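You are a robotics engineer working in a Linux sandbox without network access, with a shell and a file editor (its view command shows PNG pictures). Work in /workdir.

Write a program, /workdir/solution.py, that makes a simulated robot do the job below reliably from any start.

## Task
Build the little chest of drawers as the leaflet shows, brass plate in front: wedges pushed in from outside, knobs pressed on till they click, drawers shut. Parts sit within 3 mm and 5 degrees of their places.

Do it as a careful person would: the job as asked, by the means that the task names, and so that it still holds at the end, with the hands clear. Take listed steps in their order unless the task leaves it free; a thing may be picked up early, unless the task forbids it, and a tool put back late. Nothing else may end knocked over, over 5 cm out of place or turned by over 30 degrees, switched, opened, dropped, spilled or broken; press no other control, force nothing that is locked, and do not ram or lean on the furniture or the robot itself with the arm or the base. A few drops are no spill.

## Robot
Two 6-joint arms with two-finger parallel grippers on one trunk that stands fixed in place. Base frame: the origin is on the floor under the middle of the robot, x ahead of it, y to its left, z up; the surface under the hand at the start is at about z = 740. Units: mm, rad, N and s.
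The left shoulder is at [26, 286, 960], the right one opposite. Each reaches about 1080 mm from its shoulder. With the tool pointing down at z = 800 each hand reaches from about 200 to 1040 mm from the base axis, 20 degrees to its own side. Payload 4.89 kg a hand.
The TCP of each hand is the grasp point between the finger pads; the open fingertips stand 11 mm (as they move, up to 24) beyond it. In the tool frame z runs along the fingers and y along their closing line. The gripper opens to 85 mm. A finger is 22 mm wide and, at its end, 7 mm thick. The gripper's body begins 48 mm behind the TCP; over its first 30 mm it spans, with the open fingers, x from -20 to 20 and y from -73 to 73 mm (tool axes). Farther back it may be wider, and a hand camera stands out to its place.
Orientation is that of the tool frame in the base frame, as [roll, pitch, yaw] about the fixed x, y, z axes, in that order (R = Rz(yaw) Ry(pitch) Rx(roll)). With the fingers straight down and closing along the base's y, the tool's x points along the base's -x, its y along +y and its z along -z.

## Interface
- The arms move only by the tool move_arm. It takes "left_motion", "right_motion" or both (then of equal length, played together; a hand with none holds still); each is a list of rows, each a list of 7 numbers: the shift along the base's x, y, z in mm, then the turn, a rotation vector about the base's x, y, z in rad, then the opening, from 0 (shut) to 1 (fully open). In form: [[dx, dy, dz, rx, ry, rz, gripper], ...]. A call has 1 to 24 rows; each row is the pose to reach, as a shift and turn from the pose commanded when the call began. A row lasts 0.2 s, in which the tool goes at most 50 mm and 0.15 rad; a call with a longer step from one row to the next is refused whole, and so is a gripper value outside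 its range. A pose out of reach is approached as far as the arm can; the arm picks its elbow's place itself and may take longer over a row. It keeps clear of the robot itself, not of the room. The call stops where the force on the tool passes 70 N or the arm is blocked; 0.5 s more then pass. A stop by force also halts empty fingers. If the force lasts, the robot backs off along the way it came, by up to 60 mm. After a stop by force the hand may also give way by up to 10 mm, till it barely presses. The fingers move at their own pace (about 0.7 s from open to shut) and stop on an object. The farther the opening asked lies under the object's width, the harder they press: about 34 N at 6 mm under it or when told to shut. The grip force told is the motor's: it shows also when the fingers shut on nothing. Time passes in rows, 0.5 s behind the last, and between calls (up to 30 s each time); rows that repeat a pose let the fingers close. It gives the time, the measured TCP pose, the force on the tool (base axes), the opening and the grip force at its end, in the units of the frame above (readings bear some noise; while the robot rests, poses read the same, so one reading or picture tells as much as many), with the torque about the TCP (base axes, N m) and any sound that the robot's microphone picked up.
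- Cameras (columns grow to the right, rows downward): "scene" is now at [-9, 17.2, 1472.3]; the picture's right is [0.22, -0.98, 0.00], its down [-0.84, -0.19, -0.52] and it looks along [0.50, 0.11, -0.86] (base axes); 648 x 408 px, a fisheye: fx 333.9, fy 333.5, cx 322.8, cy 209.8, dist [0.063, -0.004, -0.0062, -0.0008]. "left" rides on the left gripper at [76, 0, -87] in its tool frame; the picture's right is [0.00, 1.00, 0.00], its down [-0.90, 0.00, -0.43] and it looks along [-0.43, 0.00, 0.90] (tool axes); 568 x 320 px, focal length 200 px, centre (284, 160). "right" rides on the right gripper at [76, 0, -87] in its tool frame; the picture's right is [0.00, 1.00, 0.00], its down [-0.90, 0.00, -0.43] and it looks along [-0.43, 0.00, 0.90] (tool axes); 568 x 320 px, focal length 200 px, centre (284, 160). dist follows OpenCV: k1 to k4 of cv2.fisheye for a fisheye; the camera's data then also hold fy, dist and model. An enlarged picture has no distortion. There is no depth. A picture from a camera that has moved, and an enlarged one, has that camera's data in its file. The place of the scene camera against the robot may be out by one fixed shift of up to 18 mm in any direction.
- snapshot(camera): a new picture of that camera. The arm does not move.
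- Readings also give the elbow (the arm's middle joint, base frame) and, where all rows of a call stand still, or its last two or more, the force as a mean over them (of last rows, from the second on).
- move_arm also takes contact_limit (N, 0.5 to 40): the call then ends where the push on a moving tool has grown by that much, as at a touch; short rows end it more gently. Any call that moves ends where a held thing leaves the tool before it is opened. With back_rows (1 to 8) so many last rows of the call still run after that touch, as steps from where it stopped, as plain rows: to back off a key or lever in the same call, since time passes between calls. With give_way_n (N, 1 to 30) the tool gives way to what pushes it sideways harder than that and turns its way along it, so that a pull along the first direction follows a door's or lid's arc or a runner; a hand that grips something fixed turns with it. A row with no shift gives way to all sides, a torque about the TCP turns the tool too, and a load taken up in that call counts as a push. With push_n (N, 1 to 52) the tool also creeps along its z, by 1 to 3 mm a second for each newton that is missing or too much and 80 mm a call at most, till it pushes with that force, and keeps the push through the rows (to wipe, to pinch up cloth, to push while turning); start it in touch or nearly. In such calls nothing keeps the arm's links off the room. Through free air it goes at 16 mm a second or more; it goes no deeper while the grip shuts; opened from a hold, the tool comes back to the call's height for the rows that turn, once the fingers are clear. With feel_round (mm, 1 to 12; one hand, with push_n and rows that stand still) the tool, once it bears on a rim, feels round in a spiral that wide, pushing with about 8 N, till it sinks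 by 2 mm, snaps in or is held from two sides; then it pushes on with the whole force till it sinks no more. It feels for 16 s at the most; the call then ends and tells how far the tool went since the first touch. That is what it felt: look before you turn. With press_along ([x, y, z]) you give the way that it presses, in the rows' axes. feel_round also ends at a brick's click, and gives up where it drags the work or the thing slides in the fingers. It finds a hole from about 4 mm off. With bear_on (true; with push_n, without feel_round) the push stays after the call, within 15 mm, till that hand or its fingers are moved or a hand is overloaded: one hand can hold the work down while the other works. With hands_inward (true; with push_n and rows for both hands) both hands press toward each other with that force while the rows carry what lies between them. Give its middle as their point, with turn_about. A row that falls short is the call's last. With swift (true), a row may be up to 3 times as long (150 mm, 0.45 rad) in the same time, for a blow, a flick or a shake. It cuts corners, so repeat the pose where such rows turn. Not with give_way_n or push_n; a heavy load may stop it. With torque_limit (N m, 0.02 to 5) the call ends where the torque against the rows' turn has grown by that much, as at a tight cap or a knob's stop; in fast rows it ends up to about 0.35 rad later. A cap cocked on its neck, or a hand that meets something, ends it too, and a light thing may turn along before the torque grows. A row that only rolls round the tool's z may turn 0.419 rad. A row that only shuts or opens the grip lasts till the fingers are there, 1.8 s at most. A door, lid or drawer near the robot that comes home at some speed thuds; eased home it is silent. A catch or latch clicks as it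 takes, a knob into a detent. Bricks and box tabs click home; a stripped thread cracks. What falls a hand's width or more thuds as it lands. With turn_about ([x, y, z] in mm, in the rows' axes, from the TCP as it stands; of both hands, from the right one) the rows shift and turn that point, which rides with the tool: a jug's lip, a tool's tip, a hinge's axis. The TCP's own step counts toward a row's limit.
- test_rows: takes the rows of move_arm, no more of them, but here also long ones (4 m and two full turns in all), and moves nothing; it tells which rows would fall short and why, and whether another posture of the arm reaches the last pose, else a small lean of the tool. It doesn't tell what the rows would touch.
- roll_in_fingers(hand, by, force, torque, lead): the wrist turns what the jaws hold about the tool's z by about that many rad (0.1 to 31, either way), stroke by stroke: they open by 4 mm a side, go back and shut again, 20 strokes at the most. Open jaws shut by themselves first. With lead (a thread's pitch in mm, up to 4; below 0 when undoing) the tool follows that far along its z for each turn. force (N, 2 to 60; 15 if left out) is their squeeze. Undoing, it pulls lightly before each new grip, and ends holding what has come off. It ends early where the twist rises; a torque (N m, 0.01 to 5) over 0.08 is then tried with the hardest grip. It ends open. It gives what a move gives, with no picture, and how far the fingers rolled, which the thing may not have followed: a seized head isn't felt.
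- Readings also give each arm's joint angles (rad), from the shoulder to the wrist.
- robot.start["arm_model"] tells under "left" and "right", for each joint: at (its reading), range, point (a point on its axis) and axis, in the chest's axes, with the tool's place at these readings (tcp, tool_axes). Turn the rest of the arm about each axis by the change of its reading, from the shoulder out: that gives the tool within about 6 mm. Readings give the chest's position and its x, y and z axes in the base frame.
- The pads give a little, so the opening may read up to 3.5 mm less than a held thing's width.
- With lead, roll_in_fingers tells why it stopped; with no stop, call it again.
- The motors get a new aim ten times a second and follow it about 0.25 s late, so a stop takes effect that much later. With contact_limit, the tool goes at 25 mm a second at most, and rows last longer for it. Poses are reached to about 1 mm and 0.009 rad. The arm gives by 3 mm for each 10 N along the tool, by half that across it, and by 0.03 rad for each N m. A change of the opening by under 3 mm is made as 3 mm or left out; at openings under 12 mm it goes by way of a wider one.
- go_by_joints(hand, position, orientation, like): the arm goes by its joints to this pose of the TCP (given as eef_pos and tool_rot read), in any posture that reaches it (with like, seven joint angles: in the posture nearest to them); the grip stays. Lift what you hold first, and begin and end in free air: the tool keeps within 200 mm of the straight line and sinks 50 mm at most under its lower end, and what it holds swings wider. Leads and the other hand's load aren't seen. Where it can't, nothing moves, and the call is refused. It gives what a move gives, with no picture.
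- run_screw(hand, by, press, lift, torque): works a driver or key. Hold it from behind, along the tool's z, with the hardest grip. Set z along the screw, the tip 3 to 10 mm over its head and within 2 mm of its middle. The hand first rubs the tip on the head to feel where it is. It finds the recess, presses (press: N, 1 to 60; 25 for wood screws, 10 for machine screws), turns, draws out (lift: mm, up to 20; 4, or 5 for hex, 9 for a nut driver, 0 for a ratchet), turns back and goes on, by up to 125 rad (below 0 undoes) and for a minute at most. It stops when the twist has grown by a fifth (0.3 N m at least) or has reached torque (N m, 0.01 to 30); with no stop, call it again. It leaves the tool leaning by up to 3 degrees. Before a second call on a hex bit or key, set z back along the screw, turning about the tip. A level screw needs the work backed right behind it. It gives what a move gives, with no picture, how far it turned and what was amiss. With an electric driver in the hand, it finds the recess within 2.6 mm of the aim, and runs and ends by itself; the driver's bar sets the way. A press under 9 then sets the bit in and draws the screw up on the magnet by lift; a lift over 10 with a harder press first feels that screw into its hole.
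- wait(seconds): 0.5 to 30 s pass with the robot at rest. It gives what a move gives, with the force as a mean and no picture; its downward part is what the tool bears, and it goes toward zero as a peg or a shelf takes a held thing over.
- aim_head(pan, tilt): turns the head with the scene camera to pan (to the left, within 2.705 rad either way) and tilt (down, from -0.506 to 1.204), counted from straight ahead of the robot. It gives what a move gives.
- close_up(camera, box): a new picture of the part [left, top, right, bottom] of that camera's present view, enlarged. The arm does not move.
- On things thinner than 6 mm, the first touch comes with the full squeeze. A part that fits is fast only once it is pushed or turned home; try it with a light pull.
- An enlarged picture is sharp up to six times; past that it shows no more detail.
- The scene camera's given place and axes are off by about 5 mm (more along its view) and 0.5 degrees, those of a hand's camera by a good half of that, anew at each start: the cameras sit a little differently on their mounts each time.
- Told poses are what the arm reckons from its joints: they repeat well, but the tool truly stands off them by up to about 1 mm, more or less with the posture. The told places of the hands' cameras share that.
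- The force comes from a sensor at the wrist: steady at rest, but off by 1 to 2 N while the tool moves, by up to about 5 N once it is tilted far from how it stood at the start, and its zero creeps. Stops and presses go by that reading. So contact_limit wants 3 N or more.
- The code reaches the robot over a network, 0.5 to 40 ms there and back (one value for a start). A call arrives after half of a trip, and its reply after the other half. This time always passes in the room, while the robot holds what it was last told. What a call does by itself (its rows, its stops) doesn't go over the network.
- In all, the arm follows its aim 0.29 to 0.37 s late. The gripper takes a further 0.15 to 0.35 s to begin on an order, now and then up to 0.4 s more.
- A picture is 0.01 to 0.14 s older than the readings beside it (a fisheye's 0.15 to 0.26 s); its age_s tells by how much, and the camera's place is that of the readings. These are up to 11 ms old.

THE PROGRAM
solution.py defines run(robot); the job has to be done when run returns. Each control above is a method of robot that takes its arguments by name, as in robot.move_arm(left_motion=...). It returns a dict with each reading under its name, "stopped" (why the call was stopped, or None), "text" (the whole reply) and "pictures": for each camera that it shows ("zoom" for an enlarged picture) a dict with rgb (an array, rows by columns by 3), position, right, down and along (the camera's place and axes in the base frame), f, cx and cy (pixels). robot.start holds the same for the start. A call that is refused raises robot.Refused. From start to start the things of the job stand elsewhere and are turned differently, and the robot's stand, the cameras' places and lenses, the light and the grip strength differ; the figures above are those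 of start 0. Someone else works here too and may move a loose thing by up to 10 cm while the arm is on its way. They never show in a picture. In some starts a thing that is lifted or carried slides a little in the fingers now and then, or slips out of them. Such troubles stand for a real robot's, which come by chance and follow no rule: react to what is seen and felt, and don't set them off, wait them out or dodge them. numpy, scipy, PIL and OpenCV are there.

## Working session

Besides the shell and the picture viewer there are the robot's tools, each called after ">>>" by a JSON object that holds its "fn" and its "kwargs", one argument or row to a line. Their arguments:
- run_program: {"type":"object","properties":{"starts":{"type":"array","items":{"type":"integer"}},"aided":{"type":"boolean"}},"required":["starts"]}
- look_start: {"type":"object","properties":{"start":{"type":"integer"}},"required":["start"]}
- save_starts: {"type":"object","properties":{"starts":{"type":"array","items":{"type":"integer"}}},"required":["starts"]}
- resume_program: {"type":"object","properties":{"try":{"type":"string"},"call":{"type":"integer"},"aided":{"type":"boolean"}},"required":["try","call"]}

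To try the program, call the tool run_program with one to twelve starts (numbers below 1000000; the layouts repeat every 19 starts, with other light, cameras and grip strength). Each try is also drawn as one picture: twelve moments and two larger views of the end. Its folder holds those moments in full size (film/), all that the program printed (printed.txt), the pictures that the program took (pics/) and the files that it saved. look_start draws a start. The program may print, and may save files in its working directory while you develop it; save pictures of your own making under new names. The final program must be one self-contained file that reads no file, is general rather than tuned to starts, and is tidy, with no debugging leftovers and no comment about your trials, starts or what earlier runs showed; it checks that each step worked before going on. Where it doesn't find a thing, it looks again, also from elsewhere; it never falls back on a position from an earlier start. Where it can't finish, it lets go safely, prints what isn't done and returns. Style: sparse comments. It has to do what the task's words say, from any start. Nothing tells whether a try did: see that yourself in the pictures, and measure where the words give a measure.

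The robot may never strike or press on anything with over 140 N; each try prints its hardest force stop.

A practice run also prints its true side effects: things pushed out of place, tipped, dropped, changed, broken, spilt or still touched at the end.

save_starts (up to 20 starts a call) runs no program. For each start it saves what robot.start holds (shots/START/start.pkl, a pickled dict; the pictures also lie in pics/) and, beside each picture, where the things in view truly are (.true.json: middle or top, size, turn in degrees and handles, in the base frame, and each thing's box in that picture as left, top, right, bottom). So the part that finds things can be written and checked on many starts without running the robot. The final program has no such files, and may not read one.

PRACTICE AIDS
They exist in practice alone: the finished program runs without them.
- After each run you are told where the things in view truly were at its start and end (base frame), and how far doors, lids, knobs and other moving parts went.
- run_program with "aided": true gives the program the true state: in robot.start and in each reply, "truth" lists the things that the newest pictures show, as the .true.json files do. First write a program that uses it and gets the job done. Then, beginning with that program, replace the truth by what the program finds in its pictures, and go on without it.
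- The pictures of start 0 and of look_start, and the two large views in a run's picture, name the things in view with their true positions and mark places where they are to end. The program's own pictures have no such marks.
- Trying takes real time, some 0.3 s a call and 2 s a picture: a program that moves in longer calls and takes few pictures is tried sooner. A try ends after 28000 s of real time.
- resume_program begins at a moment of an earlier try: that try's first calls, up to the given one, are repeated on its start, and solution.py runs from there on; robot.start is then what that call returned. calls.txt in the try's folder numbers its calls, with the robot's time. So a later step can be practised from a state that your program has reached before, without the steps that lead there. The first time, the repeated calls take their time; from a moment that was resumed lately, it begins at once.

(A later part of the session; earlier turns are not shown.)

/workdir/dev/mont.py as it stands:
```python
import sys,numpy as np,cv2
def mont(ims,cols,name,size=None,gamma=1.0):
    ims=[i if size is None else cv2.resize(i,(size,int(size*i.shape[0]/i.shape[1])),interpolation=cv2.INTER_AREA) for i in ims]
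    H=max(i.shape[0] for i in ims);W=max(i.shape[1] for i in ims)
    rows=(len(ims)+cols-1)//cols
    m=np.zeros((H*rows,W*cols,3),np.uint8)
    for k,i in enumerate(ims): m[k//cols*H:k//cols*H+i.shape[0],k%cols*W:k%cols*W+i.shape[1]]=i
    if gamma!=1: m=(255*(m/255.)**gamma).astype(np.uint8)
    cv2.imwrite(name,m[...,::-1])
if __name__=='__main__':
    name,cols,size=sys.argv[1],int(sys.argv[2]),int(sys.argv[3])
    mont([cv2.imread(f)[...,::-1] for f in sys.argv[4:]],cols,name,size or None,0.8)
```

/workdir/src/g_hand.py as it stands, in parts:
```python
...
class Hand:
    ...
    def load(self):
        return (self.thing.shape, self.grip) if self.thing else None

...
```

```bash
cd /workdir && cat src/j_job.py; cat dev/build.py
```

```text
# ---------------------------------------------------------------- the job

class Job(Crew):
    def __init__(self, robot):
        super().__init__(robot)
        self.steps, self.sited, self.courier, self.misses = list(PLACES), False, None, 0

    def site_plinth(self):
        """Stands the plinth where both hands can work at its front."""
        site, in_the_way = best_site(self.scene, self.hands)
        note('site at', site[:3, 3], heading_of(site[:3, 0]))
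        for thing in in_the_way:
            self.carry(thing, [shift(*(self.free_spots(thing, site)[0] - thing.middle)[:2]) @ thing.pose])
        self.carry(self.chest, [site])
        self.sited = self.chest

    def offset(self, thing, slot):
        """Shift and turn of the thing from the slot, in the chest's axes."""
        return step_between(slot, inv(self.chest.pose) @ thing.pose)

    def shortfall(self, thing, slot, way):
        """How far the thing has yet to go along the way; endless if it is not in line with the slot."""
        offset = self.offset(thing, slot)
        in_line = np.linalg.norm(np.cross(offset[:3], way)) < 3 and np.linalg.norm(offset[3:]) < rad(5)
        return -offset[:3] @ way if in_line and offset[:3] @ way < 3 else np.inf

    def fetch(self, kind, slot, way):
        """Takes up a part so that it can go into the slot; returns the hand."""
        fitting, direction = FITTINGS[kind], self.chest.pose[:3, :3] @ way
        goals = [shift(*-direction * fitting.short) @ self.chest.pose @ slot @ alike for alike in ALIKE[kind]]

        def judge(things):
            return grasp_plan(self.scene, self.hands, things, goals, direction, fitting.lean, fitting.run - fitting.short)

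        if not self.scene.all(kind):
            raise Failed(f'no {kind} is to be seen')
        # A knob that lies is the hardest to hold, so it goes first, to the lower drawers, where the fingers have most room.
        lying = [thing for thing in self.scene.all(kind) if kind == 'knob' and thing.pose[2, 2] < 0.9 and slot[2, 3] < SHELF_LEVEL]
        plan = lying and self.eased_plan(lying, judge) or self.eased_plan(self.scene.all(kind), judge)
        if plan is None:
            raise Failed(f'there is no way to take the {kind}')
        change = ALIKE[kind][plan.goal]
        self.take(plan._replace(grip=change @ plan.grip, alike=plan.alike @ inv(change)))
        return plan.hand

    def insert(self, hand, slot, way):
        """Leads the held part into the chest as far as the fingers can, and lets it go; a knob only once it has clicked."""
        thing, helper = hand.thing, self.other(hand)
        fitting, level, knob = FITTINGS[thing.kind], not way[2], thing.kind == 'knob'

        def tool(short):
            return self.chest.pose @ shift(*(Z * fitting.play - way * short)) @ slot @ inv(hand.grip)

        away = fitting.run + (18 if level else 25)
        self.make_way(hand)
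        self.travel(hand, tool(away))
        for attempt in range(4):
            passing = [tool(away), tool(fitting.short), backed(tool(fitting.short), HOVER)]
            for rank in range(0, 6, 2):
                self.watch(helper, passing, thing, rank + 3 * (attempt // 2) + self.streak)
                if self.examine(hand, slot):
                    break
            room, direction = self.room(hand), self.chest.pose[:3, :3] @ way
            short = next((short for short in np.linspace(fitting.short, fitting.short * 1.3, 4)
                          if room.body_gap(hand.hold.body, tool(short), 1) > 0), None)
            if short is None:
                self.courier = None
                raise Failed(f'the {thing.kind} has shifted too far in the fingers')
            held = level and (attempt > 0 or knob) and self.steady(helper, passing)
            tries = np.roll(nudges(self.chest.pose, way, 1.7 if knob else 1.1), min(1 - self.misses, 0), axis=0)
            tries = tries[:1 + 4 * min(self.misses, 2) * (held or not level)]
            hand.way_out, clicks = tool(away), self.link.clicks
            inside = max(fitting.inside, short) if level else fitting.inside
            entered = hand.feel_in(tool(fitting.run + 3), tool(inside), fitting.force, tries, 2.0 if knob else 3.5)
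            note('  entered', attempt, entered, short, step_between(tool(inside), hand.pose)[:3] @ self.chest.pose[:3, :3], hand.reading('ft_force'))
            if entered and knob:
                hand.press(direction, FIRM + 3 * min(self.misses, 2), 12)
            if self.link.clicks > clicks if knob else entered and inside < 0:
                self.let_go(hand)
                return helper.withdraw()
            helper.withdraw()
            if entered and not knob:
                if held:
                    self.watch(helper, passing, thing)
                self.examine(hand, slot, [shift(*direction * (fitting.run - inside))] * level)
                out = (place(self.chest.pose @ slot, thing.shape.corners) - place(thing.pose, thing.shape.corners)) @ direction
                note('  seen', self.offset(thing, slot) * [1, 1, 1, 57, 57, 57], out.min(), out.max(), inside)
                if (out.mean() if level else out.max()) < inside + 4:
                    rest = max(out.mean() - short, 0) if level else out.max() + 1.5
                    hand.glide(shift(*direction * rest) @ hand.aim, pace=4, contact_limit=fitting.force)
                    return self.let_go(hand)
            hand.withdraw()
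            self.misses += 1
        raise Failed(f'the {thing.kind} does not go in')

    def push_home(self, hand, thing, slot, way, force):
        """Pushes a part the rest of its way with the shut fingertips; returns the hand that did it."""
        face = place(slot, FACES[thing.kind]) + 14 * Z * (thing.kind == 'drawer' and slot[2, 3] < 1)
        out, direction = self.shortfall(thing, slot, way), self.chest.pose[:3, :3] @ way

        def tool(short, tilt, spin):
            return self.chest.pose @ shift(*face - short * way) @ pointing(heading_of(way), tilt) @ shift(11, 0, -fingertip(0)) @ turn(Z, spin)

        first = self.hands[int(way[0] < 0)] if way[0] else hand
        for pusher, alone in ((first, first is not hand), (first, True), (self.other(first), True)):
            if alone:
                self.make_way(pusher)
            room, helper = self.room(pusher, thing), self.other(pusher)
            for stance in itertools.product((10, 3, 18) if thing.kind == 'wedge' else (42, 35, 50, 28), (0, 180)):
                start, end = tool(out + 12, *stance), tool(-0.8, *stance)
                if not (room.clears(start, gripper(0, 0)) and room.clears(tool(3, *stance), gripper(0, 0))):
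                    continue
                self.travel(pusher, start, 0)
                pusher.way_out = backed(shift(*-6 * direction) @ end, HOVER)
                if force and self.steady(helper, [start, end, pusher.way_out]):
                    pusher.glide(pusher.corrected(tool(3, *stance)), pace=4, contact_limit=8)
                    pusher.press(direction, force, 12)
                else:
                    pusher.glide(pusher.corrected(end), pace=4, contact_limit=8)
                note('  pushed', stance, step_between(end, pusher.pose)[:3] @ self.chest.pose[:3, :3], pusher.reading('ft_force'))
                pusher.way_out, thing.pose = backed(shift(*-6 * direction) @ pusher.aim, HOVER), self.chest.pose @ slot
                pusher.withdraw()
                helper.withdraw()
                return pusher
        raise Failed(f'there is no room to push the {thing.kind}')

    def seat(self, hand, thing, slot, way, clicks):
        """Checks, by its click or by sight, that a part is home; one that goes in sideways is pushed till it is."""
        kind = thing.kind
        for pushes in range(4):
            if kind == 'knob' and self.link.clicks > clicks:
                return
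            if pushes or kind == 'knob':
                self.watch(self.other(hand), [], thing)
            self.measure(hand, thing, slot, 1.5 + 5 * np.abs(way), (2, 2, 2), shift(*(thing.pose - self.chest.pose)[:3, 3]) @ self.chest.pose)
            out = self.shortfall(thing, slot, way)
            note('  sits', self.offset(thing, slot) * [1, 1, 1, 57, 57, 57])
            pressed = pushes > 0 or kind not in ('wedge', 'knob')
            if pressed and out < (2.2 if pushes < 2 and not way[2] else 3):
                return
            if way[2] or out > FITTINGS[kind].run or pushes == 3:
                break
            firm = kind in ('wedge', 'knob') or pushes > 0 and out > 4
            hand = self.push_home(hand, thing, slot, way, firm * (FIRM + 6 * (pushes + (kind == 'knob'))))
        raise Failed(f'the {kind} does not sit in its place')

    def lodged(self, kind, slot, way):
        """The part that is known to be in the slot, or on its way into it."""
        deep = 3 if way[2] else FITTINGS[kind].run - 2
        return next((thing for thing in self.scene.all(kind) if self.shortfall(thing, slot, way) < deep), None)

    def visit_slot(self, kind, slot, way):
        point = place(self.chest.pose @ slot, SHAPES[kind].middle)
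        if way[2]:
            return self.visit(point, 25, 250, heading_of(self.chest.pose[:3, 1]) + (0, 40, -40)[self.streak % 3])
        direction = self.chest.pose[:3, :3] @ way
        return self.visit(point - 0.5 * FITTINGS[kind].run * direction, 35, 230, heading_of(direction) + (0, 25, -25)[self.streak % 3])

    def look_in_chest(self, kind, slot, way):
        """Looks for a missing part all along its way in."""
        hand, chest, scene = self.visit_slot(kind, slot, way), self.chest, self.scene
        if hand is None:
            raise Failed(f'no hand can look for the {kind} in the chest')
        view, found = hand.look(swollen(chest, 40)), []
        fit = Fit([view], chest.shape, chest.pose, leeway((14, 14, 2), (0.3, 0.3, 4)), scene.besides(chest))
        if scene.sureness(view, chest, fit) < 0.4:
            raise Failed('the chest is not to be seen')
        chest.pose = fit.pose
        for short in range(0, FITTINGS[kind].run + 1, 10):
            thing = Thing(kind, chest.pose @ shift(*-short * way) @ slot)
            fit = Fit([view], thing.shape, thing.pose, leeway(2 + 5 * np.abs(way), (3, 3, 3), chest.pose), scene.besides())
            found.append((scene.sureness(view, thing, fit) * (fit.count > 25), fit.pose))
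        sureness, pose = max(found, key=lambda one: one[0])
        note('  in chest', kind, np.array([one[0] for one in found]))
        if sureness > 0.5:
            scene.things.append(Thing(kind, pose))
        show('in chest', view, scene.besides())

    def mount(self, kind, slot, way):
        thing, clicks = self.lodged(kind, slot, way), self.link.clicks
        if thing and not self.courier:
            hand = self.visit_slot(kind, slot, way)
            if hand is None:
                raise Failed(f'no hand can get a view of the {kind}')
            self.watch(self.other(hand), [], thing)
        else:
            hand = self.courier = self.courier or self.fetch(kind, slot, way)
            thing = hand.thing
            self.insert(hand, slot, way)
            self.courier = None
        try:
            self.seat(hand, thing, slot, way, clicks)
        except TROUBLES:
            self.forget(thing)
            raise
        self.scene.build_in(thing, slot)

    def back_out(self, hand):
        if hand.thing:
            self.link.call('wait', seconds=1.0)
        if hand.thing and not hand.holds():
            self.scene.wanted[hand.thing.kind] += 1
            hand.thing, self.lost_at = None, place(hand.pose @ hand.grip, hand.thing.shape.middle)
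        if self.courier is hand and not hand.thing:
            self.courier = None
        hand.withdraw()

    def put_back(self, hand):
        if hand.thing:
            hand.mishaps[hand.thing.kind] += 1
            self.set_down(hand, hand.source)

    def take_stock(self):
        """Finds out where everything is, at the start and after a setback."""
        for hand in self.hands:
            self.back_out(hand)
        found = self.overview()
        if self.scene.all('plinth'):
            for hand in self.hands:
                if hand.lens is None:
                    self.calibrate(hand)
        if self.sited:
            for thing in found:
                if thing.kind != 'leaflet' and not thing.sure:
                    self.confirm(thing)
            if self.scene.all('plinth') and self.scene.missing(self.steps[0][0]) > 0:
                self.look_in_chest(*self.steps[0])
        self.hunt()
        if self.streak % 3 == 0:
            self.courier = None
        for hand in self.hands:
            if hand is not self.courier:
                self.put_back(hand)
        for hand in self.hands:
            if hand.lens is None:
                self.calibrate(hand)
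        if len(self.steps) == len(PLACES) and self.sited is not self.chest and not self.courier and not self.lodged(*self.steps[0]):
            self.site_plinth()

    def finish(self):
        """Leaves the hands empty and clear of everything."""
        for action, hand in itertools.product((self.back_out, self.put_back, self.lay_down, self.park), self.hands):
            with contextlib.suppress(*TROUBLES):
                action(hand)

    def lay_down(self, hand):
        if hand.thing:
            hand.glide(raised(hand.aim, TABLE - place(hand.pose @ hand.grip, hand.thing.shape.corners)[:, 2].min()), pace=5, contact_limit=6)
            self.let_go(hand)

    def build(self):
        setbacks = 0
        while self.steps and self.streak < 8 and setbacks < 25:
            try:
                if self.streak or not self.sited:
                    self.take_stock()
                checkpoint(self)
                self.mount(*self.steps[0])
                self.steps, self.streak, self.misses = self.steps[1:], 0, 0
            except TROUBLES as trouble:
                print('Setback:', trouble)
                trace(self, trouble)
                self.streak, setbacks = self.streak + 1, setbacks + 1
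        self.finish()
        print('Not done: ' + ', '.join(kind for kind, _, _ in self.steps) if self.steps else 'The chest is built.')


def run(robot):
    Job(robot).build()
import glob,sys,re
files=sorted(glob.glob('/workdir/src/*.py'))
final=sys.argv[1:]==['final']
text=''.join(open(f).read() for f in files if not (final and f.endswith('a_dev.py')))
if final:
    text=re.sub(r'^ *(for k in views: )?(note|show|heard|truly|count_call|checkpoint|trace)\(.*\n','',text,flags=re.M)
elif len(sys.argv)>1:
    text=text.replace('    Job(robot).build()',f"    load_job('/workdir/runs/{sys.argv[1]}/state{sys.argv[2]}.pkl', robot).build()")
open('/workdir/solution.py','w').write(text)
compile(text,'solution.py','exec')
```

```bash
cd /workdir && for d in runs/022_*; do echo "#### $d: $(grep -c 'entered' $d/log.txt) entries; misses: $(grep 'entered' $d/log.txt | grep -c False); NO STEADY $(grep -c 'NO STEADY' $d/log.txt); clicks $(grep -c 'HEARD' $d/log.txt)"; grep -E 'SETBACK|STOPPED' $d/log.txt | cut -c1-260; grep HEARD $d/log.txt | cut -c1-140; done; ls runs/022_start80 runs/022_start80/film | head -80
```

```text
#### runs/022_start76: 17 entries; misses: 0; NO STEADY 0; clicks 4
  STOPPED 485 stopped in row 6 (left hand): the held thing left the tool; the commanded pose is now the measured one
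SETBACK at call 485 Failed the drawer slipped out of the left hand | follow:1236 < travel:1544 < insert:2005 < mount:2138
  HEARD 604 heard: snap
  HEARD 636 heard: snap
  HEARD 668 heard: snap
  HEARD 701 heard: snap
#### runs/022_start78: 18 entries; misses: 1; NO STEADY 0; clicks 4
SETBACK at call 440 Failed the drawer is not where it was | inspect:1682 < grasp:1770 < take:1793 < fetch:1992 < mount:2136
  HEARD 596 heard: snap
  HEARD 628 heard: snap
  HEARD 662 heard: snap
  HEARD 710 heard: snap
#### runs/022_start80: 18 entries; misses: 1; NO STEADY 0; clicks 4
  STOPPED 625 stopped in row 4 (right hand): the arm was blocked (forearm on the robot's body); the commanded pose is now the measured one
  STOPPED 690 stopped in row 4 (right hand): the arm was blocked (forearm on the robot's body); the commanded pose is now the measured one
  STOPPED 691 stopped in row 1 (right hand): the arm was blocked (arm near the robot's body); the commanded pose is now the measured one
SETBACK at call 691 Failed the left hand was stopped: stopped in row 1 (right hand): the arm was blocked (arm near the robot's body); the commanded pose is now the measured one | follow:1240 < travel:1544 < park:1550 < make_way:1556 < grasp:1766 < take:1793 < 
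  HEARD 620 heard: snap
  HEARD 654 heard: snap
  HEARD 685 heard: snap
  HEARD 740 heard: snap
#### runs/022_start81: 18 entries; misses: 1; NO STEADY 0; clicks 4
SETBACK at call 444 Failed the drawer is not where it was | inspect:1682 < grasp:1770 < take:1793 < fetch:1992 < mount:2136
  STOPPED 574 stopped in row 2 (left hand): the arm was blocked (forearm on the robot's body); the commanded pose is now the measured one
  HEARD 605 heard: snap
  HEARD 635 heard: snap
  HEARD 666 heard: snap
  HEARD 712 heard: snap
#### runs/022_start84: 18 entries; misses: 1; NO STEADY 0; clicks 4
  HEARD 562 heard: snap
  HEARD 595 heard: snap
  HEARD 629 heard: snap
  HEARD 696 heard: snap
#### runs/022_start86: 17 entries; misses: 0; NO STEADY 0; clicks 4
  HEARD 578 heard: snap
  HEARD 610 heard: snap
  HEARD 641 heard: snap
  HEARD 672 heard: snap
#### runs/022_start87: 19 entries; misses: 1; NO STEADY 0; clicks 4
  HEARD 587 heard: snap
  HEARD 619 heard: snap
  HEARD 650 heard: snap
  HEARD 708 heard: snap
#### runs/022_start88: 25 entries; misses: 7; NO STEADY 0; clicks 4
  STOPPED 536 stopped in row 5 (left hand): the held thing left the tool; the commanded pose is now the measured one
SETBACK at call 536 Failed the drawer slipped out of the left hand | follow:1236 < glide:1244 < take:1794 < fetch:1992 < mount:2136
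  HEARD 738 heard: snap
  HEARD 787 heard: snap
  HEARD 889 heard: snap
  HEARD 943 heard: snap
#### runs/022_start89: 19 entries; misses: 2; NO STEADY 0; clicks 4
  HEARD 590 heard: snap
  HEARD 619 heard: snap
  HEARD 664 heard: snap
  HEARD 691 heard: snap
#### runs/022_start90: 20 entries; misses: 3; NO STEADY 0; clicks 4
  HEARD 645 heard: snap
  HEARD 687 heard: snap
  HEARD 719 heard: snap
  HEARD 776 heard: snap
#### runs/022_start91: 17 entries; misses: 0; NO STEADY 0; clicks 4
  HEARD 580 heard: snap
  HEARD 610 heard: snap
  HEARD 643 heard: snap
  HEARD 673 heard: snap
#### runs/022_start92: 19 entries; misses: 2; NO STEADY 0; clicks 4
  HEARD 590 heard: snap
  HEARD 650 heard: snap
  HEARD 697 heard: snap
  HEARD 725 heard: snap
runs/022_start80:
calls.txt
film
film.png
log.txt
pics
printed.txt
seen
solution.py
state109.pkl
state136.pkl
state164.pkl
state199.pkl
state223.pkl
state269.pkl
state340.pkl
state380.pkl
state421.pkl
state461.pkl
state500.pkl
state539.pkl
state578.pkl
state623.pkl
state657.pkl
state688.pkl
state700.pkl
state79.pkl

runs/022_start80/film:
00_0s.png
01_59s.png
02_114s.png
03_162s.png
04_239s.png
05_376s.png
06_524s.png
07_813s.png
08_953s.png
09_1121s.png
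10_1384s.png
11_1550s.png
```

```bash
cd /workdir && grep -h "STOPPED" runs/*/log.txt | grep -i -E "body|blocked" | sed 's/[0-9]\+//g' | sort | uniq -c; grep -l "robot's body" runs/*/log.txt; grep -v TRUE runs/022_start80/log.txt | sed -n '/== call 578/,$p' | cut -c1-220; cat runs/022_start80/printed.txt
```

```text
      1   STOPPED  stopped in row  (left hand): the arm was blocked (forearm on the robot's body); the commanded pose is now the measured one
      1   STOPPED  stopped in row  (right hand): the arm was blocked (arm near the robot's body); the commanded pose is now the measured one
      2   STOPPED  stopped in row  (right hand): the arm was blocked (forearm on the robot's body); the commanded pose is now the measured one
runs/022_start80/log.txt
runs/022_start81/log.txt
== call 578 clock 1160.6 real 2214 cpu 338: knob
  rearrange knob block inf 0.51 0.71
take knob block right 0.71 [ 496.56 -201.53  758.21]
  inspect knob block [0.92] 130 [-0.85  0.35 -0.08 -0.    0.01  0.13]
  at grasp [ 0.6   0.09 -0.02] [ 1.1 -0.4  1.4]
  width 68.0 [ 1.  -0.8  1.4]
  dragged [0.06 0.25 0.02 0.1  0.21 0.25] [1.6 0.2 4. ]
  inspect knob block [0.91] 130 [ 0.2   0.13  0.1   0.03 -0.05  0.04]
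take knob right 4.05 [ 532.09 -163.03  747.38]
  inspect knob [0.8  0.46] 148 [-1.45 -0.16  0.78 -0.06 -0.03  0.55]
  at grasp [-0.26 -0.3  -0.43] [ 1.3 -1.   1.4]
  width 14.8 [ 0.5 -0.8  0.8]
  watch 5 [0.21 0.23 0.32]
   fit plinth [0.69 0.61] [0.69 0.61] [0.69 0.61]
   fit knob [0.67 0.67] [0.68 0.68] [0.65 0.68]
  measure [-0.3 -0.   0.2  0.6  0.6  0. ] [-1.1 -1.   0.8] [0.5 1.  0.1]
  steady [ 0.36  0.01 -0.8 ] [-7.   3.  31.5] 20.0
   feel [-0.06  0.85  0.5 ] [ 1.3  0.  -0.1]
  entered 0 True 0.0 [-0.52 -0.68  0.5 ] [ 1.3  0.  -0.1]
  HEARD 620 heard: snap
   press 1.9
== call 623 clock 1261.5 real 2391 cpu 355: knob
take knob left 2.39 [ 476.74 -197.84  758.27]
  STOPPED 625 stopped in row 4 (right hand): the arm was blocked (forearm on the robot's body); the commanded pose is now the measured one
  inspect knob [0.85] 112 [ 0.43 -0.21 -0.34 -0.    0.   -0.  ]
  at grasp [ 0.11  0.37 -0.49] [0.  0.4 0.1]
  width 14.8 [ 0.   0.5 -0.3]
  watch 13 [0.15 0.16 0.17]
   fit plinth [0.59 0.78] [0.59 0.76] [0.59 0.79]
   fit knob [0.79 0.76] [0.84 0.28] [0.78 0.77]
  measure [ 0.3 -0.1  0.1 -0.3 -0.2  0. ] [ 2.9 -0.3 -0.8] [-0.6  0.1  0. ]
  steady [ 0.14 -0.02 -0.13] [-2.7 -1.7 30.6] 0.0
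   feel [-0.17  0.09 -0.2 ] [ 1.8 -1.5 -0.9]
  entered 0 True 0.0 [ 0.07 -0.18 -0.2 ] [ 1.8 -1.5 -0.9]
  HEARD 654 heard: snap
   press 1.11
== call 657 clock 1345.2 real 2516 cpu 372: knob
take knob right 2.44 [ 469.31 -251.73  758.29]
  inspect knob [0.86] 130 [ 0.16  0.08  0.02 -0.01  0.02  0.  ]
  at grasp [-0.22 -0.4  -0.5 ] [ 1.7 -2.   0.5]
  width 14.8 [ 1.8 -2.2  0.8]
  watch 8 [0.35 0.37 0.4 ]
   fit plinth [0.73 0.61] [0.73 0.61] [0.73 0.61]
   fit knob [0.81 0.71] [0.81 0.7 ] [0.8  0.74]
  measure [ 0.   0.1 -0.   0.2  0.2 -0. ] [-0.4  0.2  0.6] [ 0.2 -0.2 -0.7]
  steady [ 0.14 -0.26 -0.6 ] [-6.8  2.6 33.3] 20.0
   feel [-0.43  0.18  0.07] [ 1.4  0.6 -0.1]
  entered 0 True 0.0 [ 0.2  -0.42  0.06] [ 1.4  0.6 -0.1]
  HEARD 685 heard: snap
   press -0.44
== call 688 clock 1416.1 real 2649 cpu 386: knob
take knob left 2.47 [ 446.22 -221.51  758.43]
  STOPPED 690 stopped in row 4 (right hand): the arm was blocked (forearm on the robot's body); the commanded pose is now the measured one
  STOPPED 691 stopped in row 1 (right hand): the arm was blocked (arm near the robot's body); the commanded pose is now the measured one
SETBACK at call 691 Failed the left hand was stopped: stopped in row 1 (right hand): the arm was blocked (arm near the robot's body); the commanded pose is now the measured one | follow:1240 < travel:1544 < park:1550 < m
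missing {} gone []
== call 700 clock 1438.0 real 2679 cpu 392: knob
take knob left 2.47 [ 446.22 -221.51  758.43]
  inspect knob [0.81] 116 [ 1.01  0.69 -0.49  0.   -0.01  0.  ]
  at grasp [0.1  0.18 0.21] [-0.3 -0.2 -0.2]
  width 15.1 [-0.6 -0.4  0.2]
  watch 12 [0.28 0.29 0.29]
   fit plinth [0.62 0.64] [0.62 0.64] [0.62 0.64]
   fit knob [0.8  0.77] [0.81 0.77] [0.8  0.77]
  measure [ 0.4 -0.7 -0.  -0.2 -0.2  0. ] [ 2.2  0.  -0.3] [-0.2 -0.4  0.2]
  steady [ 0.35  0.91 -0.3 ] [-3.3 -1.7 31.8] 0.0
   feel [-3.22  2.58  0.41] [ 1.6 -1.1 -0.7]
  entered 0 False 0.0 [ 0.69 -4.06  0.4 ] [ 1.6 -1.1 -0.7]
  watch 12 [0.28 0.29 0.3 ]
   fit plinth [0.62 0.64] [0.59 0.64] [0.62 0.64]
   fit knob [0.82 0.87] [0.84 0.86] [0.84 0.88]
  measure [-0.5  0.9  0.3 -0.6 -0.5  0. ] [ 1.4 -0.3 -0.3] [ 0.1  0.2 -0.3]
  steady [ 0.35  0.66 -0.16] [-2.8 -1.4 32.2] 0.0
   feel [-0.05 -0.04 -0.04] [ 1.9 -1.2 -1.8]
  entered 1 True 0.0 [ 0.07 -0.   -0.04] [ 1.9 -1.2 -1.8]
  HEARD 740 heard: snap
   press 0.17
Setback: the left hand was stopped: stopped in row 1 (right hand): the arm was blocked (arm near the robot's body); the commanded pose is now the measured one
The chest is built.
```

```bash
cd /workdir && sed -n '622,628p;686,694p' runs/022_start80/calls.txt | cut -c1-900; echo; sed -n '571,577p' runs/022_start81/calls.txt | cut -c1-900;  grep -v TRUE runs/022_start81/log.txt | sed -n '/== call 5[0-9][0-9]/,/== call 6/p' | cut -c1-220
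```

```text
622 1259.8 s move_arm
623 1261.5 s move_arm
624 1275.8 s move_arm
625 1278.1 s move_arm
626 1282.8 s move_arm
627 1284.9 s move_arm
628 1287.1 s move_arm
686 1412.5 s move_arm
687 1414.4 s move_arm
688 1416.1 s move_arm
689 1424.6 s move_arm
690 1426.1 s move_arm
691 1426.9 s move_arm
692 1429.1 s move_arm
693 1433.8 s move_arm
694 1435.9 s move_arm

571 1130.9 s close_up
572 1131.0 s close_up
573 1148.4 s move_arm
574 1149.9 s move_arm
575 1154.5 s move_arm
576 1156.7 s move_arm
577 1158.4 s move_arm
== call 532 clock 1040.6 real 1957 cpu 253: drawer
take drawer left 0.39 [ 466.91 -125.99  739.5 ]
  inspect drawer [0.91] 393 [ 0.13  0.09  0.36 -0.05 -0.04  0.32]
  at grasp [-0.26  0.42 -0.66] [0.5 1.9 0.5]
  width 50.8 [0.2 1.3 1. ]
  watch 13 [-1.44 -1.42 -1.41]
   fit plinth [0.84 0.76] [0.83 0.76] [0.83 0.76]
   fit drawer [0.88 0.84] [0.88 0.84] [0.88 0.84]
  measure [-0.  -0.5  0.1 -0.3  0.1 -0.1] [-0.2  0.6 -0.1] [-0.3 -0.4  0.3]
   feel [0.59 0.32 0.1 ] [-0.7  0.3  0.5]
  entered 0 True 42.0 [-0.1   0.67  0.11] [-0.7  0.3  0.5]
   fit plinth [0.71 0.75] [0.71 0.74] [0.71 0.75]
   fit drawer [0.86 0.83] [0.86 0.83] [0.86 0.83]
  measure [ 0.  -0.1 -0.1 -0.2  0.1 -0. ] [-0.  -0.7  0.2] [-0.3 -0.   0.4]
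  seen [ -0.6  -68.05   0.24   0.02  -0.31   0.09] 68.01 68.1 69
   fit plinth [0.74 0.76] [0.74 0.76] [0.74 0.76]
   fit drawer [0.85 0.81] [0.85 0.82] [0.85 0.82]
  measure [-0.4 -0.4 -0.4  0.2 -0.  -0.1] [-0.2  0.2  0.3] [-0.  0.  0.]
  sits [ -0.55 -42.43  -0.22   0.02  -0.14  -0.02]
  pushed (42, 0) [-0.1  -0.63 -0.79] [-1.1  0.   1.5]
  watch 3 [0.12 0.28 0.44]
   fit plinth [0.7  0.74] [0.7  0.74] [0.7  0.74]
   fit drawer [0.95 0.94] [0.95 0.89] [0.95 0.91]
  measure [-0.2 -0.1  0.1  0.1  0.1  0.1] [-0.2 -0.1 -0.4] [-0.  -0.1  0.3]
  sits [ 0.01 -0.06  0.47 -0.07  0.14  0.13]
== call 572 clock 1130.9 real 2151 cpu 281: knob
take knob right 2.32 [ 570.4  -330.57  757.54]
  STOPPED 574 stopped in row 2 (left hand): the arm was blocked (forearm on the robot's body); the commanded pose is now the measured one
  inspect knob [0.78] 131 [-0.08 -0.78  0.27  0.01  0.01  0.  ]
  at grasp [0.53 0.54 0.19] [ 0.2 -1.7  1.6]
  width 14.8 [ 0.4 -1.5  1.7]
  watch 12 [0.13 0.16 0.21]
   fit plinth [0.69 0.7 ] [0.7 0.7] [0.71 0.7 ]
   fit knob [0.85 0.75] [0.87 0.28] [0.83 0.74]
  measure [ 1.   0.   0.2 -0.1  0.4  0. ] [0.9 0.6 0.2] [ 0.4 -0.4  0.5]
  steady [-0.29 -1.18  0.03] [-5.7  3.2 31.6] 0.0
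   feel [ 0.25  0.02 -0.44] [ 1.4 -0.9 -0.2]
  entered 0 True 0.0 [ 0.06  0.24 -0.44] [ 1.4 -0.9 -0.2]
  HEARD 605 heard: snap
   press 1.94
== call 608 clock 1218.8 real 2315 cpu 297: knob
```

View /workdir/runs/022_start80/film.png

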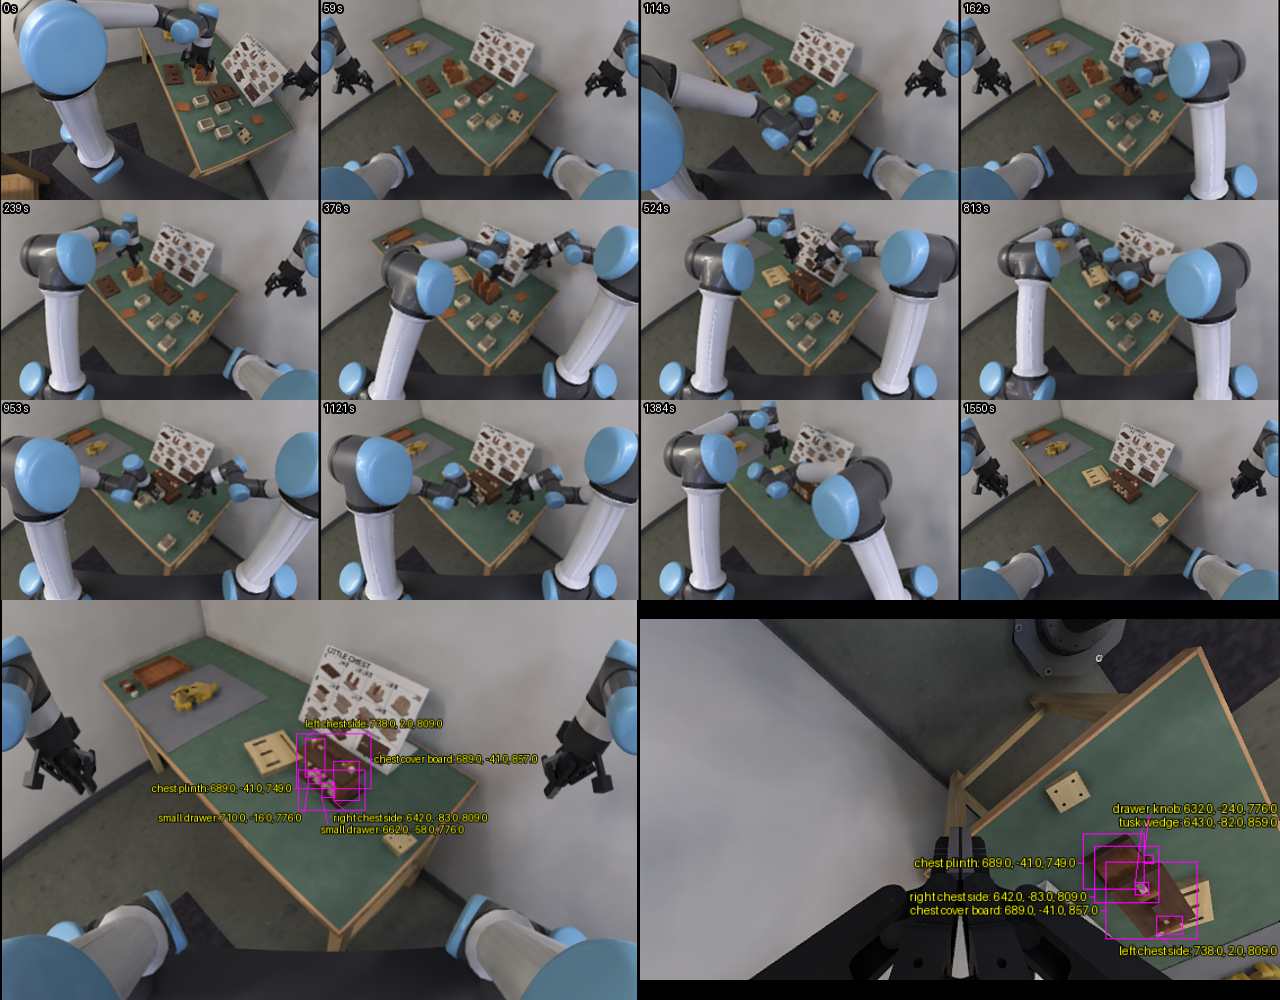

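```bash
cd /workdir && cat dev/lib.py; cat dev/replay.py | head -60; ls dev; ls runs/022_start80/pics | tail -20; cat runs/022_start80/pics/$(ls runs/022_start80/pics | grep json | tail -1) | head -40
```

```text
import glob,os
_here=os.path.dirname(os.path.abspath(__file__))
for _f in sorted(glob.glob(_here+'/../src/*.py')): exec(compile(open(_f).read(),_f,'exec'))
LOG='/dev/stdout'
import pickle,sys,time
from mont import mont
def overlay(view,items,scale=2,gamma=.75,others=()):
    im=cv2.resize((255*(view.rgb/255.)**gamma).astype(np.uint8),None,fx=scale,fy=scale,interpolation=cv2.INTER_CUBIC)
    for k,(shape,pose) in enumerate(items):
        px,_,_=visible_edges(view,shape,pose,[o for j,o in enumerate(items) if j!=k]+list(others))
        col=[(0,255,255),(255,255,0),(255,0,255),(0,255,0),(60,60,255)][k%5]
        for u,v in px: cv2.circle(im,(int((u*scale-.5)*16),int((v*scale-.5)*16)),12,col,-1,cv2.LINE_AA,4)
    return im
np.set_printoptions(precision=2,suppress=True,linewidth=160)
import json
from PIL import Image
def load_pic(path):
    d=json.load(open(path+'.json')); d['rgb']=np.array(Image.open(path+'.png').convert('RGB'))
    return d
def pic_of(run,call):
    ups=[int(l.split()[0]) for l in open(f'/workdir/runs/{run}/calls.txt') if l.split()[-1]=='close_up']
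    files=sorted(glob.glob(f'/workdir/runs/{run}/pics/*_zoom.png'),key=lambda f:int(os.path.basename(f).split('_')[0]))
    return load_pic(files[ups.index(call)][:-4])
import sys; sys.path.insert(0,'dev')
from lib import *
import lib
def stage(job,run,calls,widths):
    """calls: {hand: call}; makes look() return the stored pictures"""
    for hand,call in calls.items():
        p=pic_of(run,call); tool=camera_pose(p)@inv(hand.mount)
        job.link.readings[hand.name+'_eef_pos']=tool[:3,3].tolist(); job.link.readings[hand.name+'_tool_rot']=Rotation.from_matrix(tool[:3,:3]).as_euler('xyz').tolist()
        job.link.readings[hand.name+'_grip_width']=widths[hand]; hand.opening=widths[hand]; hand.aim=hand.pose
    pics={h.name:pic_of(run,c) for h,c in calls.items()}
    job.link.close_up=lambda cam,box:pics[cam]; job.link.rested=True
IMS=[]
lib.show=lambda name,view,items:IMS.append(overlay(view,items,2))
build.py
cases.py
fake.py
lg.sh
lib.py
mini.py
mont.py
off_left0.pkl
off_right0.pkl
ortho.py
replay.py
sub.py
t1.py
t10.py
t11.py
t12.py
t13.py
t14.py
t15.py
t16.py
t17.py
t18.py
t19.py
t2.py
t20.py
t21.py
t22.py
t23.py
t24.py
t25.py
t26.py
t27.py
t28.py
t29.py
t3.py
t30.py
t31.py
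t32.py
t33.py
t34.py
t35.py
t4.py
t5.py
t6.py
t7.py
t8.py
t9.py
truth.py
733_zoom.json
733_zoom.png
755_zoom.json
755_zoom.png
756_zoom.json
756_zoom.png
757_zoom.json
757_zoom.png
758_zoom.json
758_zoom.png
763_zoom.json
763_zoom.png
774_zoom.json
774_zoom.png
775_zoom.json
775_zoom.png
790_zoom.json
790_zoom.png
791_zoom.json
791_zoom.png
{"position": [391.2, -191.8, 921.4], "right": [-0.6408, 0.7676, 0.0027], "down": [0.2543, 0.2088, 0.9443], "along": [0.7244, 0.6058, -0.329], "f": 1001.7, "cx": 396.5, "cy": 180.0, "age_s": 0.081}
```

```bash
cd /workdir && cat dev/fake.py; ls shots | head -30; python3 - <<'E'
import pickle,numpy as np
np.set_printoptions(precision=2,suppress=True,linewidth=200)
s=pickle.load(open('shots/0/start.pkl','rb'))
for k,v in s['arm_model'].items():
    print(k)
    if isinstance(v,dict):
        for kk,vv in v.items(): print('  ',kk,np.array(vv).tolist())
    else: print(v)
E
```

```text
# kinematic stand-in: exact moves, perfect vision
import sys,os
sys.path.insert(0,os.path.dirname(__file__))
import lib
from lib import *
lib.show=lambda *a:None
VERB=os.environ.get('V')
LOG=[]
def quiet(*w):
    if VERB or (isinstance(w[0],str) and any(k in w[0] for k in ('NO STEADY','rearr','SETBACK','site'))): print('   ',*[round(float(x),2) if isinstance(x,(float,np.floating)) else x for x in w],flush=True)
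    if w[0]=='take': LOG.append(f'{w[1][:5]}:{w[2][0]}{w[3]:.1f}')
    if w[0]=='  watch': LOG.append(f'w{w[1]}')
    if w[0]=='  steady': LOG.append(f's{w[3]:.0f}')
    if w[0]=='  pushed': LOG.append(f'p{w[1][0]}')
lib.note=quiet
lib.checkpoint=lambda job:LOG.append('|')
class Robot:
    class Refused(Exception): pass
    def __init__(s,n):
        s.start=pickle.load(open(f'/workdir/shots/{n}/start.pkl','rb')); s.r={k:v for k,v in s.start.items() if k!='pictures'}; s.rows=0; s.calls=0
    def wait(s,seconds): return dict(s.r,text='',stopped=None)
    def move_arm(s,left_motion=None,right_motion=None,**o):
        n='left' if left_motion else 'right'; rows=np.array(left_motion or right_motion); hand=[h for h in s.job.hands if h.name==n][0]
        assert len(rows)<=24
        prev=np.eye(4)
        for r in rows:
            p=moved(np.eye(4),r[:6]); d,a=gap_between(prev,p); prev=p
            if d>50 or rad(a)>.15: raise s.Refused(f'step {d} {a}')
        s.rows+=len(rows); s.calls+=1
        P=moved(hand.aim,rows[-1,:6]); text=''
        fn=sys._getframe(3).f_code.co_name,sys._getframe(4).f_code.co_name
        if 'contact_limit' in o and fn[1]=='steady': P=raised(P,7)
        if 'contact_limit' in o and fn[1]=='feel_in' and len(rows)>1 and np.allclose(rows[-1],rows[-2]) and abs(rows[-1,2])>.9*np.linalg.norm(rows[-1,:3]): P=raised(P,1.5)
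        if 'contact_limit' in o and fn[1]=='press':
            P=moved(hand.aim,rows[-1,:6]*(1.5 if hand.thing else 3)/12); text='heard: snap' if hand.thing else ''
        w=rows[-1,6]*85
        if hand.hold is not None and w<hand.hold.width and (hand.thing or fn[1]=='grasp'): w=hand.hold.width
        s.r[n+'_eef_pos']=P[:3,3].tolist(); s.r[n+'_tool_rot']=Rotation.from_matrix(P[:3,:3]).as_euler('xyz').tolist(); s.r[n+'_grip_width']=w
        return dict(s.r,text=text,stopped='as much as was asked' if 'contact_limit' in o and gap_between(P,moved(hand.aim,rows[-1,:6]))[0]>.1 else None)
class Fake(Job):
    def overview(s):
        s.park_both()
        if s.scene.table is None:
            table,things,off=pickle.load(open(f'/workdir/data/scene{s.n}.pkl','rb'))
            s.scene.table=table; table.pose=shift(*off[:2])@table.pose; s.scene.things=[Thing(k,shift(*off)@p) for k,p in things]
            s.scene.clutter=lambda v:np.zeros((0,3))
        return []
    def calibrate(s,hand):
        s.make_way(hand); k=0
        for aside,tilt,distance in ((0,5,290),(-95,15,230),(0,30,220),(95,15,230)):
            tool=s.viewpoint(hand,s.chest.middle,heading_of(s.chest.middle-hand.shoulder)+aside,tilt,distance)
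            if tool is not None: s.travel(hand,tool); k+=1
        LOG.append(f'cal{k}'); hand.lens=LEVEL
    def inspect(s,hand,thing): thing.sure=True
    def measure(s,hand,thing,*a): return True
    def hunt(s): pass
    def look_in_chest(s,*a): pass
if __name__=='__main__':
  for n in map(int,sys.argv[1:]):
    t=time.time(); LOG.clear(); r=Robot(n); j=r.job=Fake(r); j.n=n
    print('=====',n); j.build(); print(' '.join(LOG)); print('rows',r.rows,'calls',r.calls,'cpu',round(time.time()-t),flush=True)
0
1
10
11
12
13
14
15
16
17
18
2
3
4
5
6
7
8
9
left
   at [0.25168, 0.10559, 0.0, 1.68459, 1.79088, 1.57045, 0.25185]
   range [[-2.96706, 2.96706], [-1.65806, 1.95477], [0.0, 0.0], [0.03491, 2.86234], [-1.15192, 4.76475], [-2.96706, 2.96706], [-3.05433, 3.05433]]
   point [[60.0, 420.0, 0.0], [25.6, 286.3, 0.0], [25.6, 286.3, 0.0], [101.6, 402.1, 422.6], [472.2, 306.8, 337.3], [440.6, 183.8, 337.3], [537.5, 158.8, 237.4]]
   axis [[0.0, 0.0, -1.0], [0.249, 0.9685, 0.0], [0.0, 0.0, 0.0], [0.249, 0.9685, 0.0], [-0.249, -0.9685, 0.0], [0.9685, -0.249, 0.0006], [-0.0005, 0.0006, 1.0]]
   slides [False, False, False, False, False, False, False]
   tcp [537.5, 158.8, 95.3]
   tool_axes [[-1.0, -0.0001, -0.0005], [-0.0001, 1.0, -0.0006], [0.0005, -0.0006, -1.0]]
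right
   at [-0.09756, 0.14277, 0.0, 1.73486, 1.87832, 1.57132, -0.09687]
   range [[-2.96706, 2.96706], [-1.65806, 1.95477], [0.0, 0.0], [0.03491, 2.86234], [-1.15192, 4.76475], [-2.96706, 2.96706], [-3.05433, 3.05433]]
   point [[60.0, -420.0, 0.0], [73.4, -282.7, 0.0], [73.4, -282.7, 0.0], [120.9, -418.9, 420.7], [492.8, -455.3, 302.3], [505.1, -328.9, 302.3], [604.7, -338.7, 202.4]]
   axis [[0.0, 0.0, 1.0], [0.0973, 0.9953, 0.0], [0.0, 0.0, 0.0], [0.0973, 0.9953, 0.0], [-0.0973, -0.9953, 0.0], [-0.9953, 0.0973, -0.0007], [0.0006, -0.0006, -1.0]]
   slides [False, False, False, False, False, False, False]
   tcp [604.8, -338.8, 60.3]
   tool_axes [[-1.0, 0.0005, -0.0006], [0.0005, 1.0, -0.0006], [0.0006, -0.0006, -1.0]]
```

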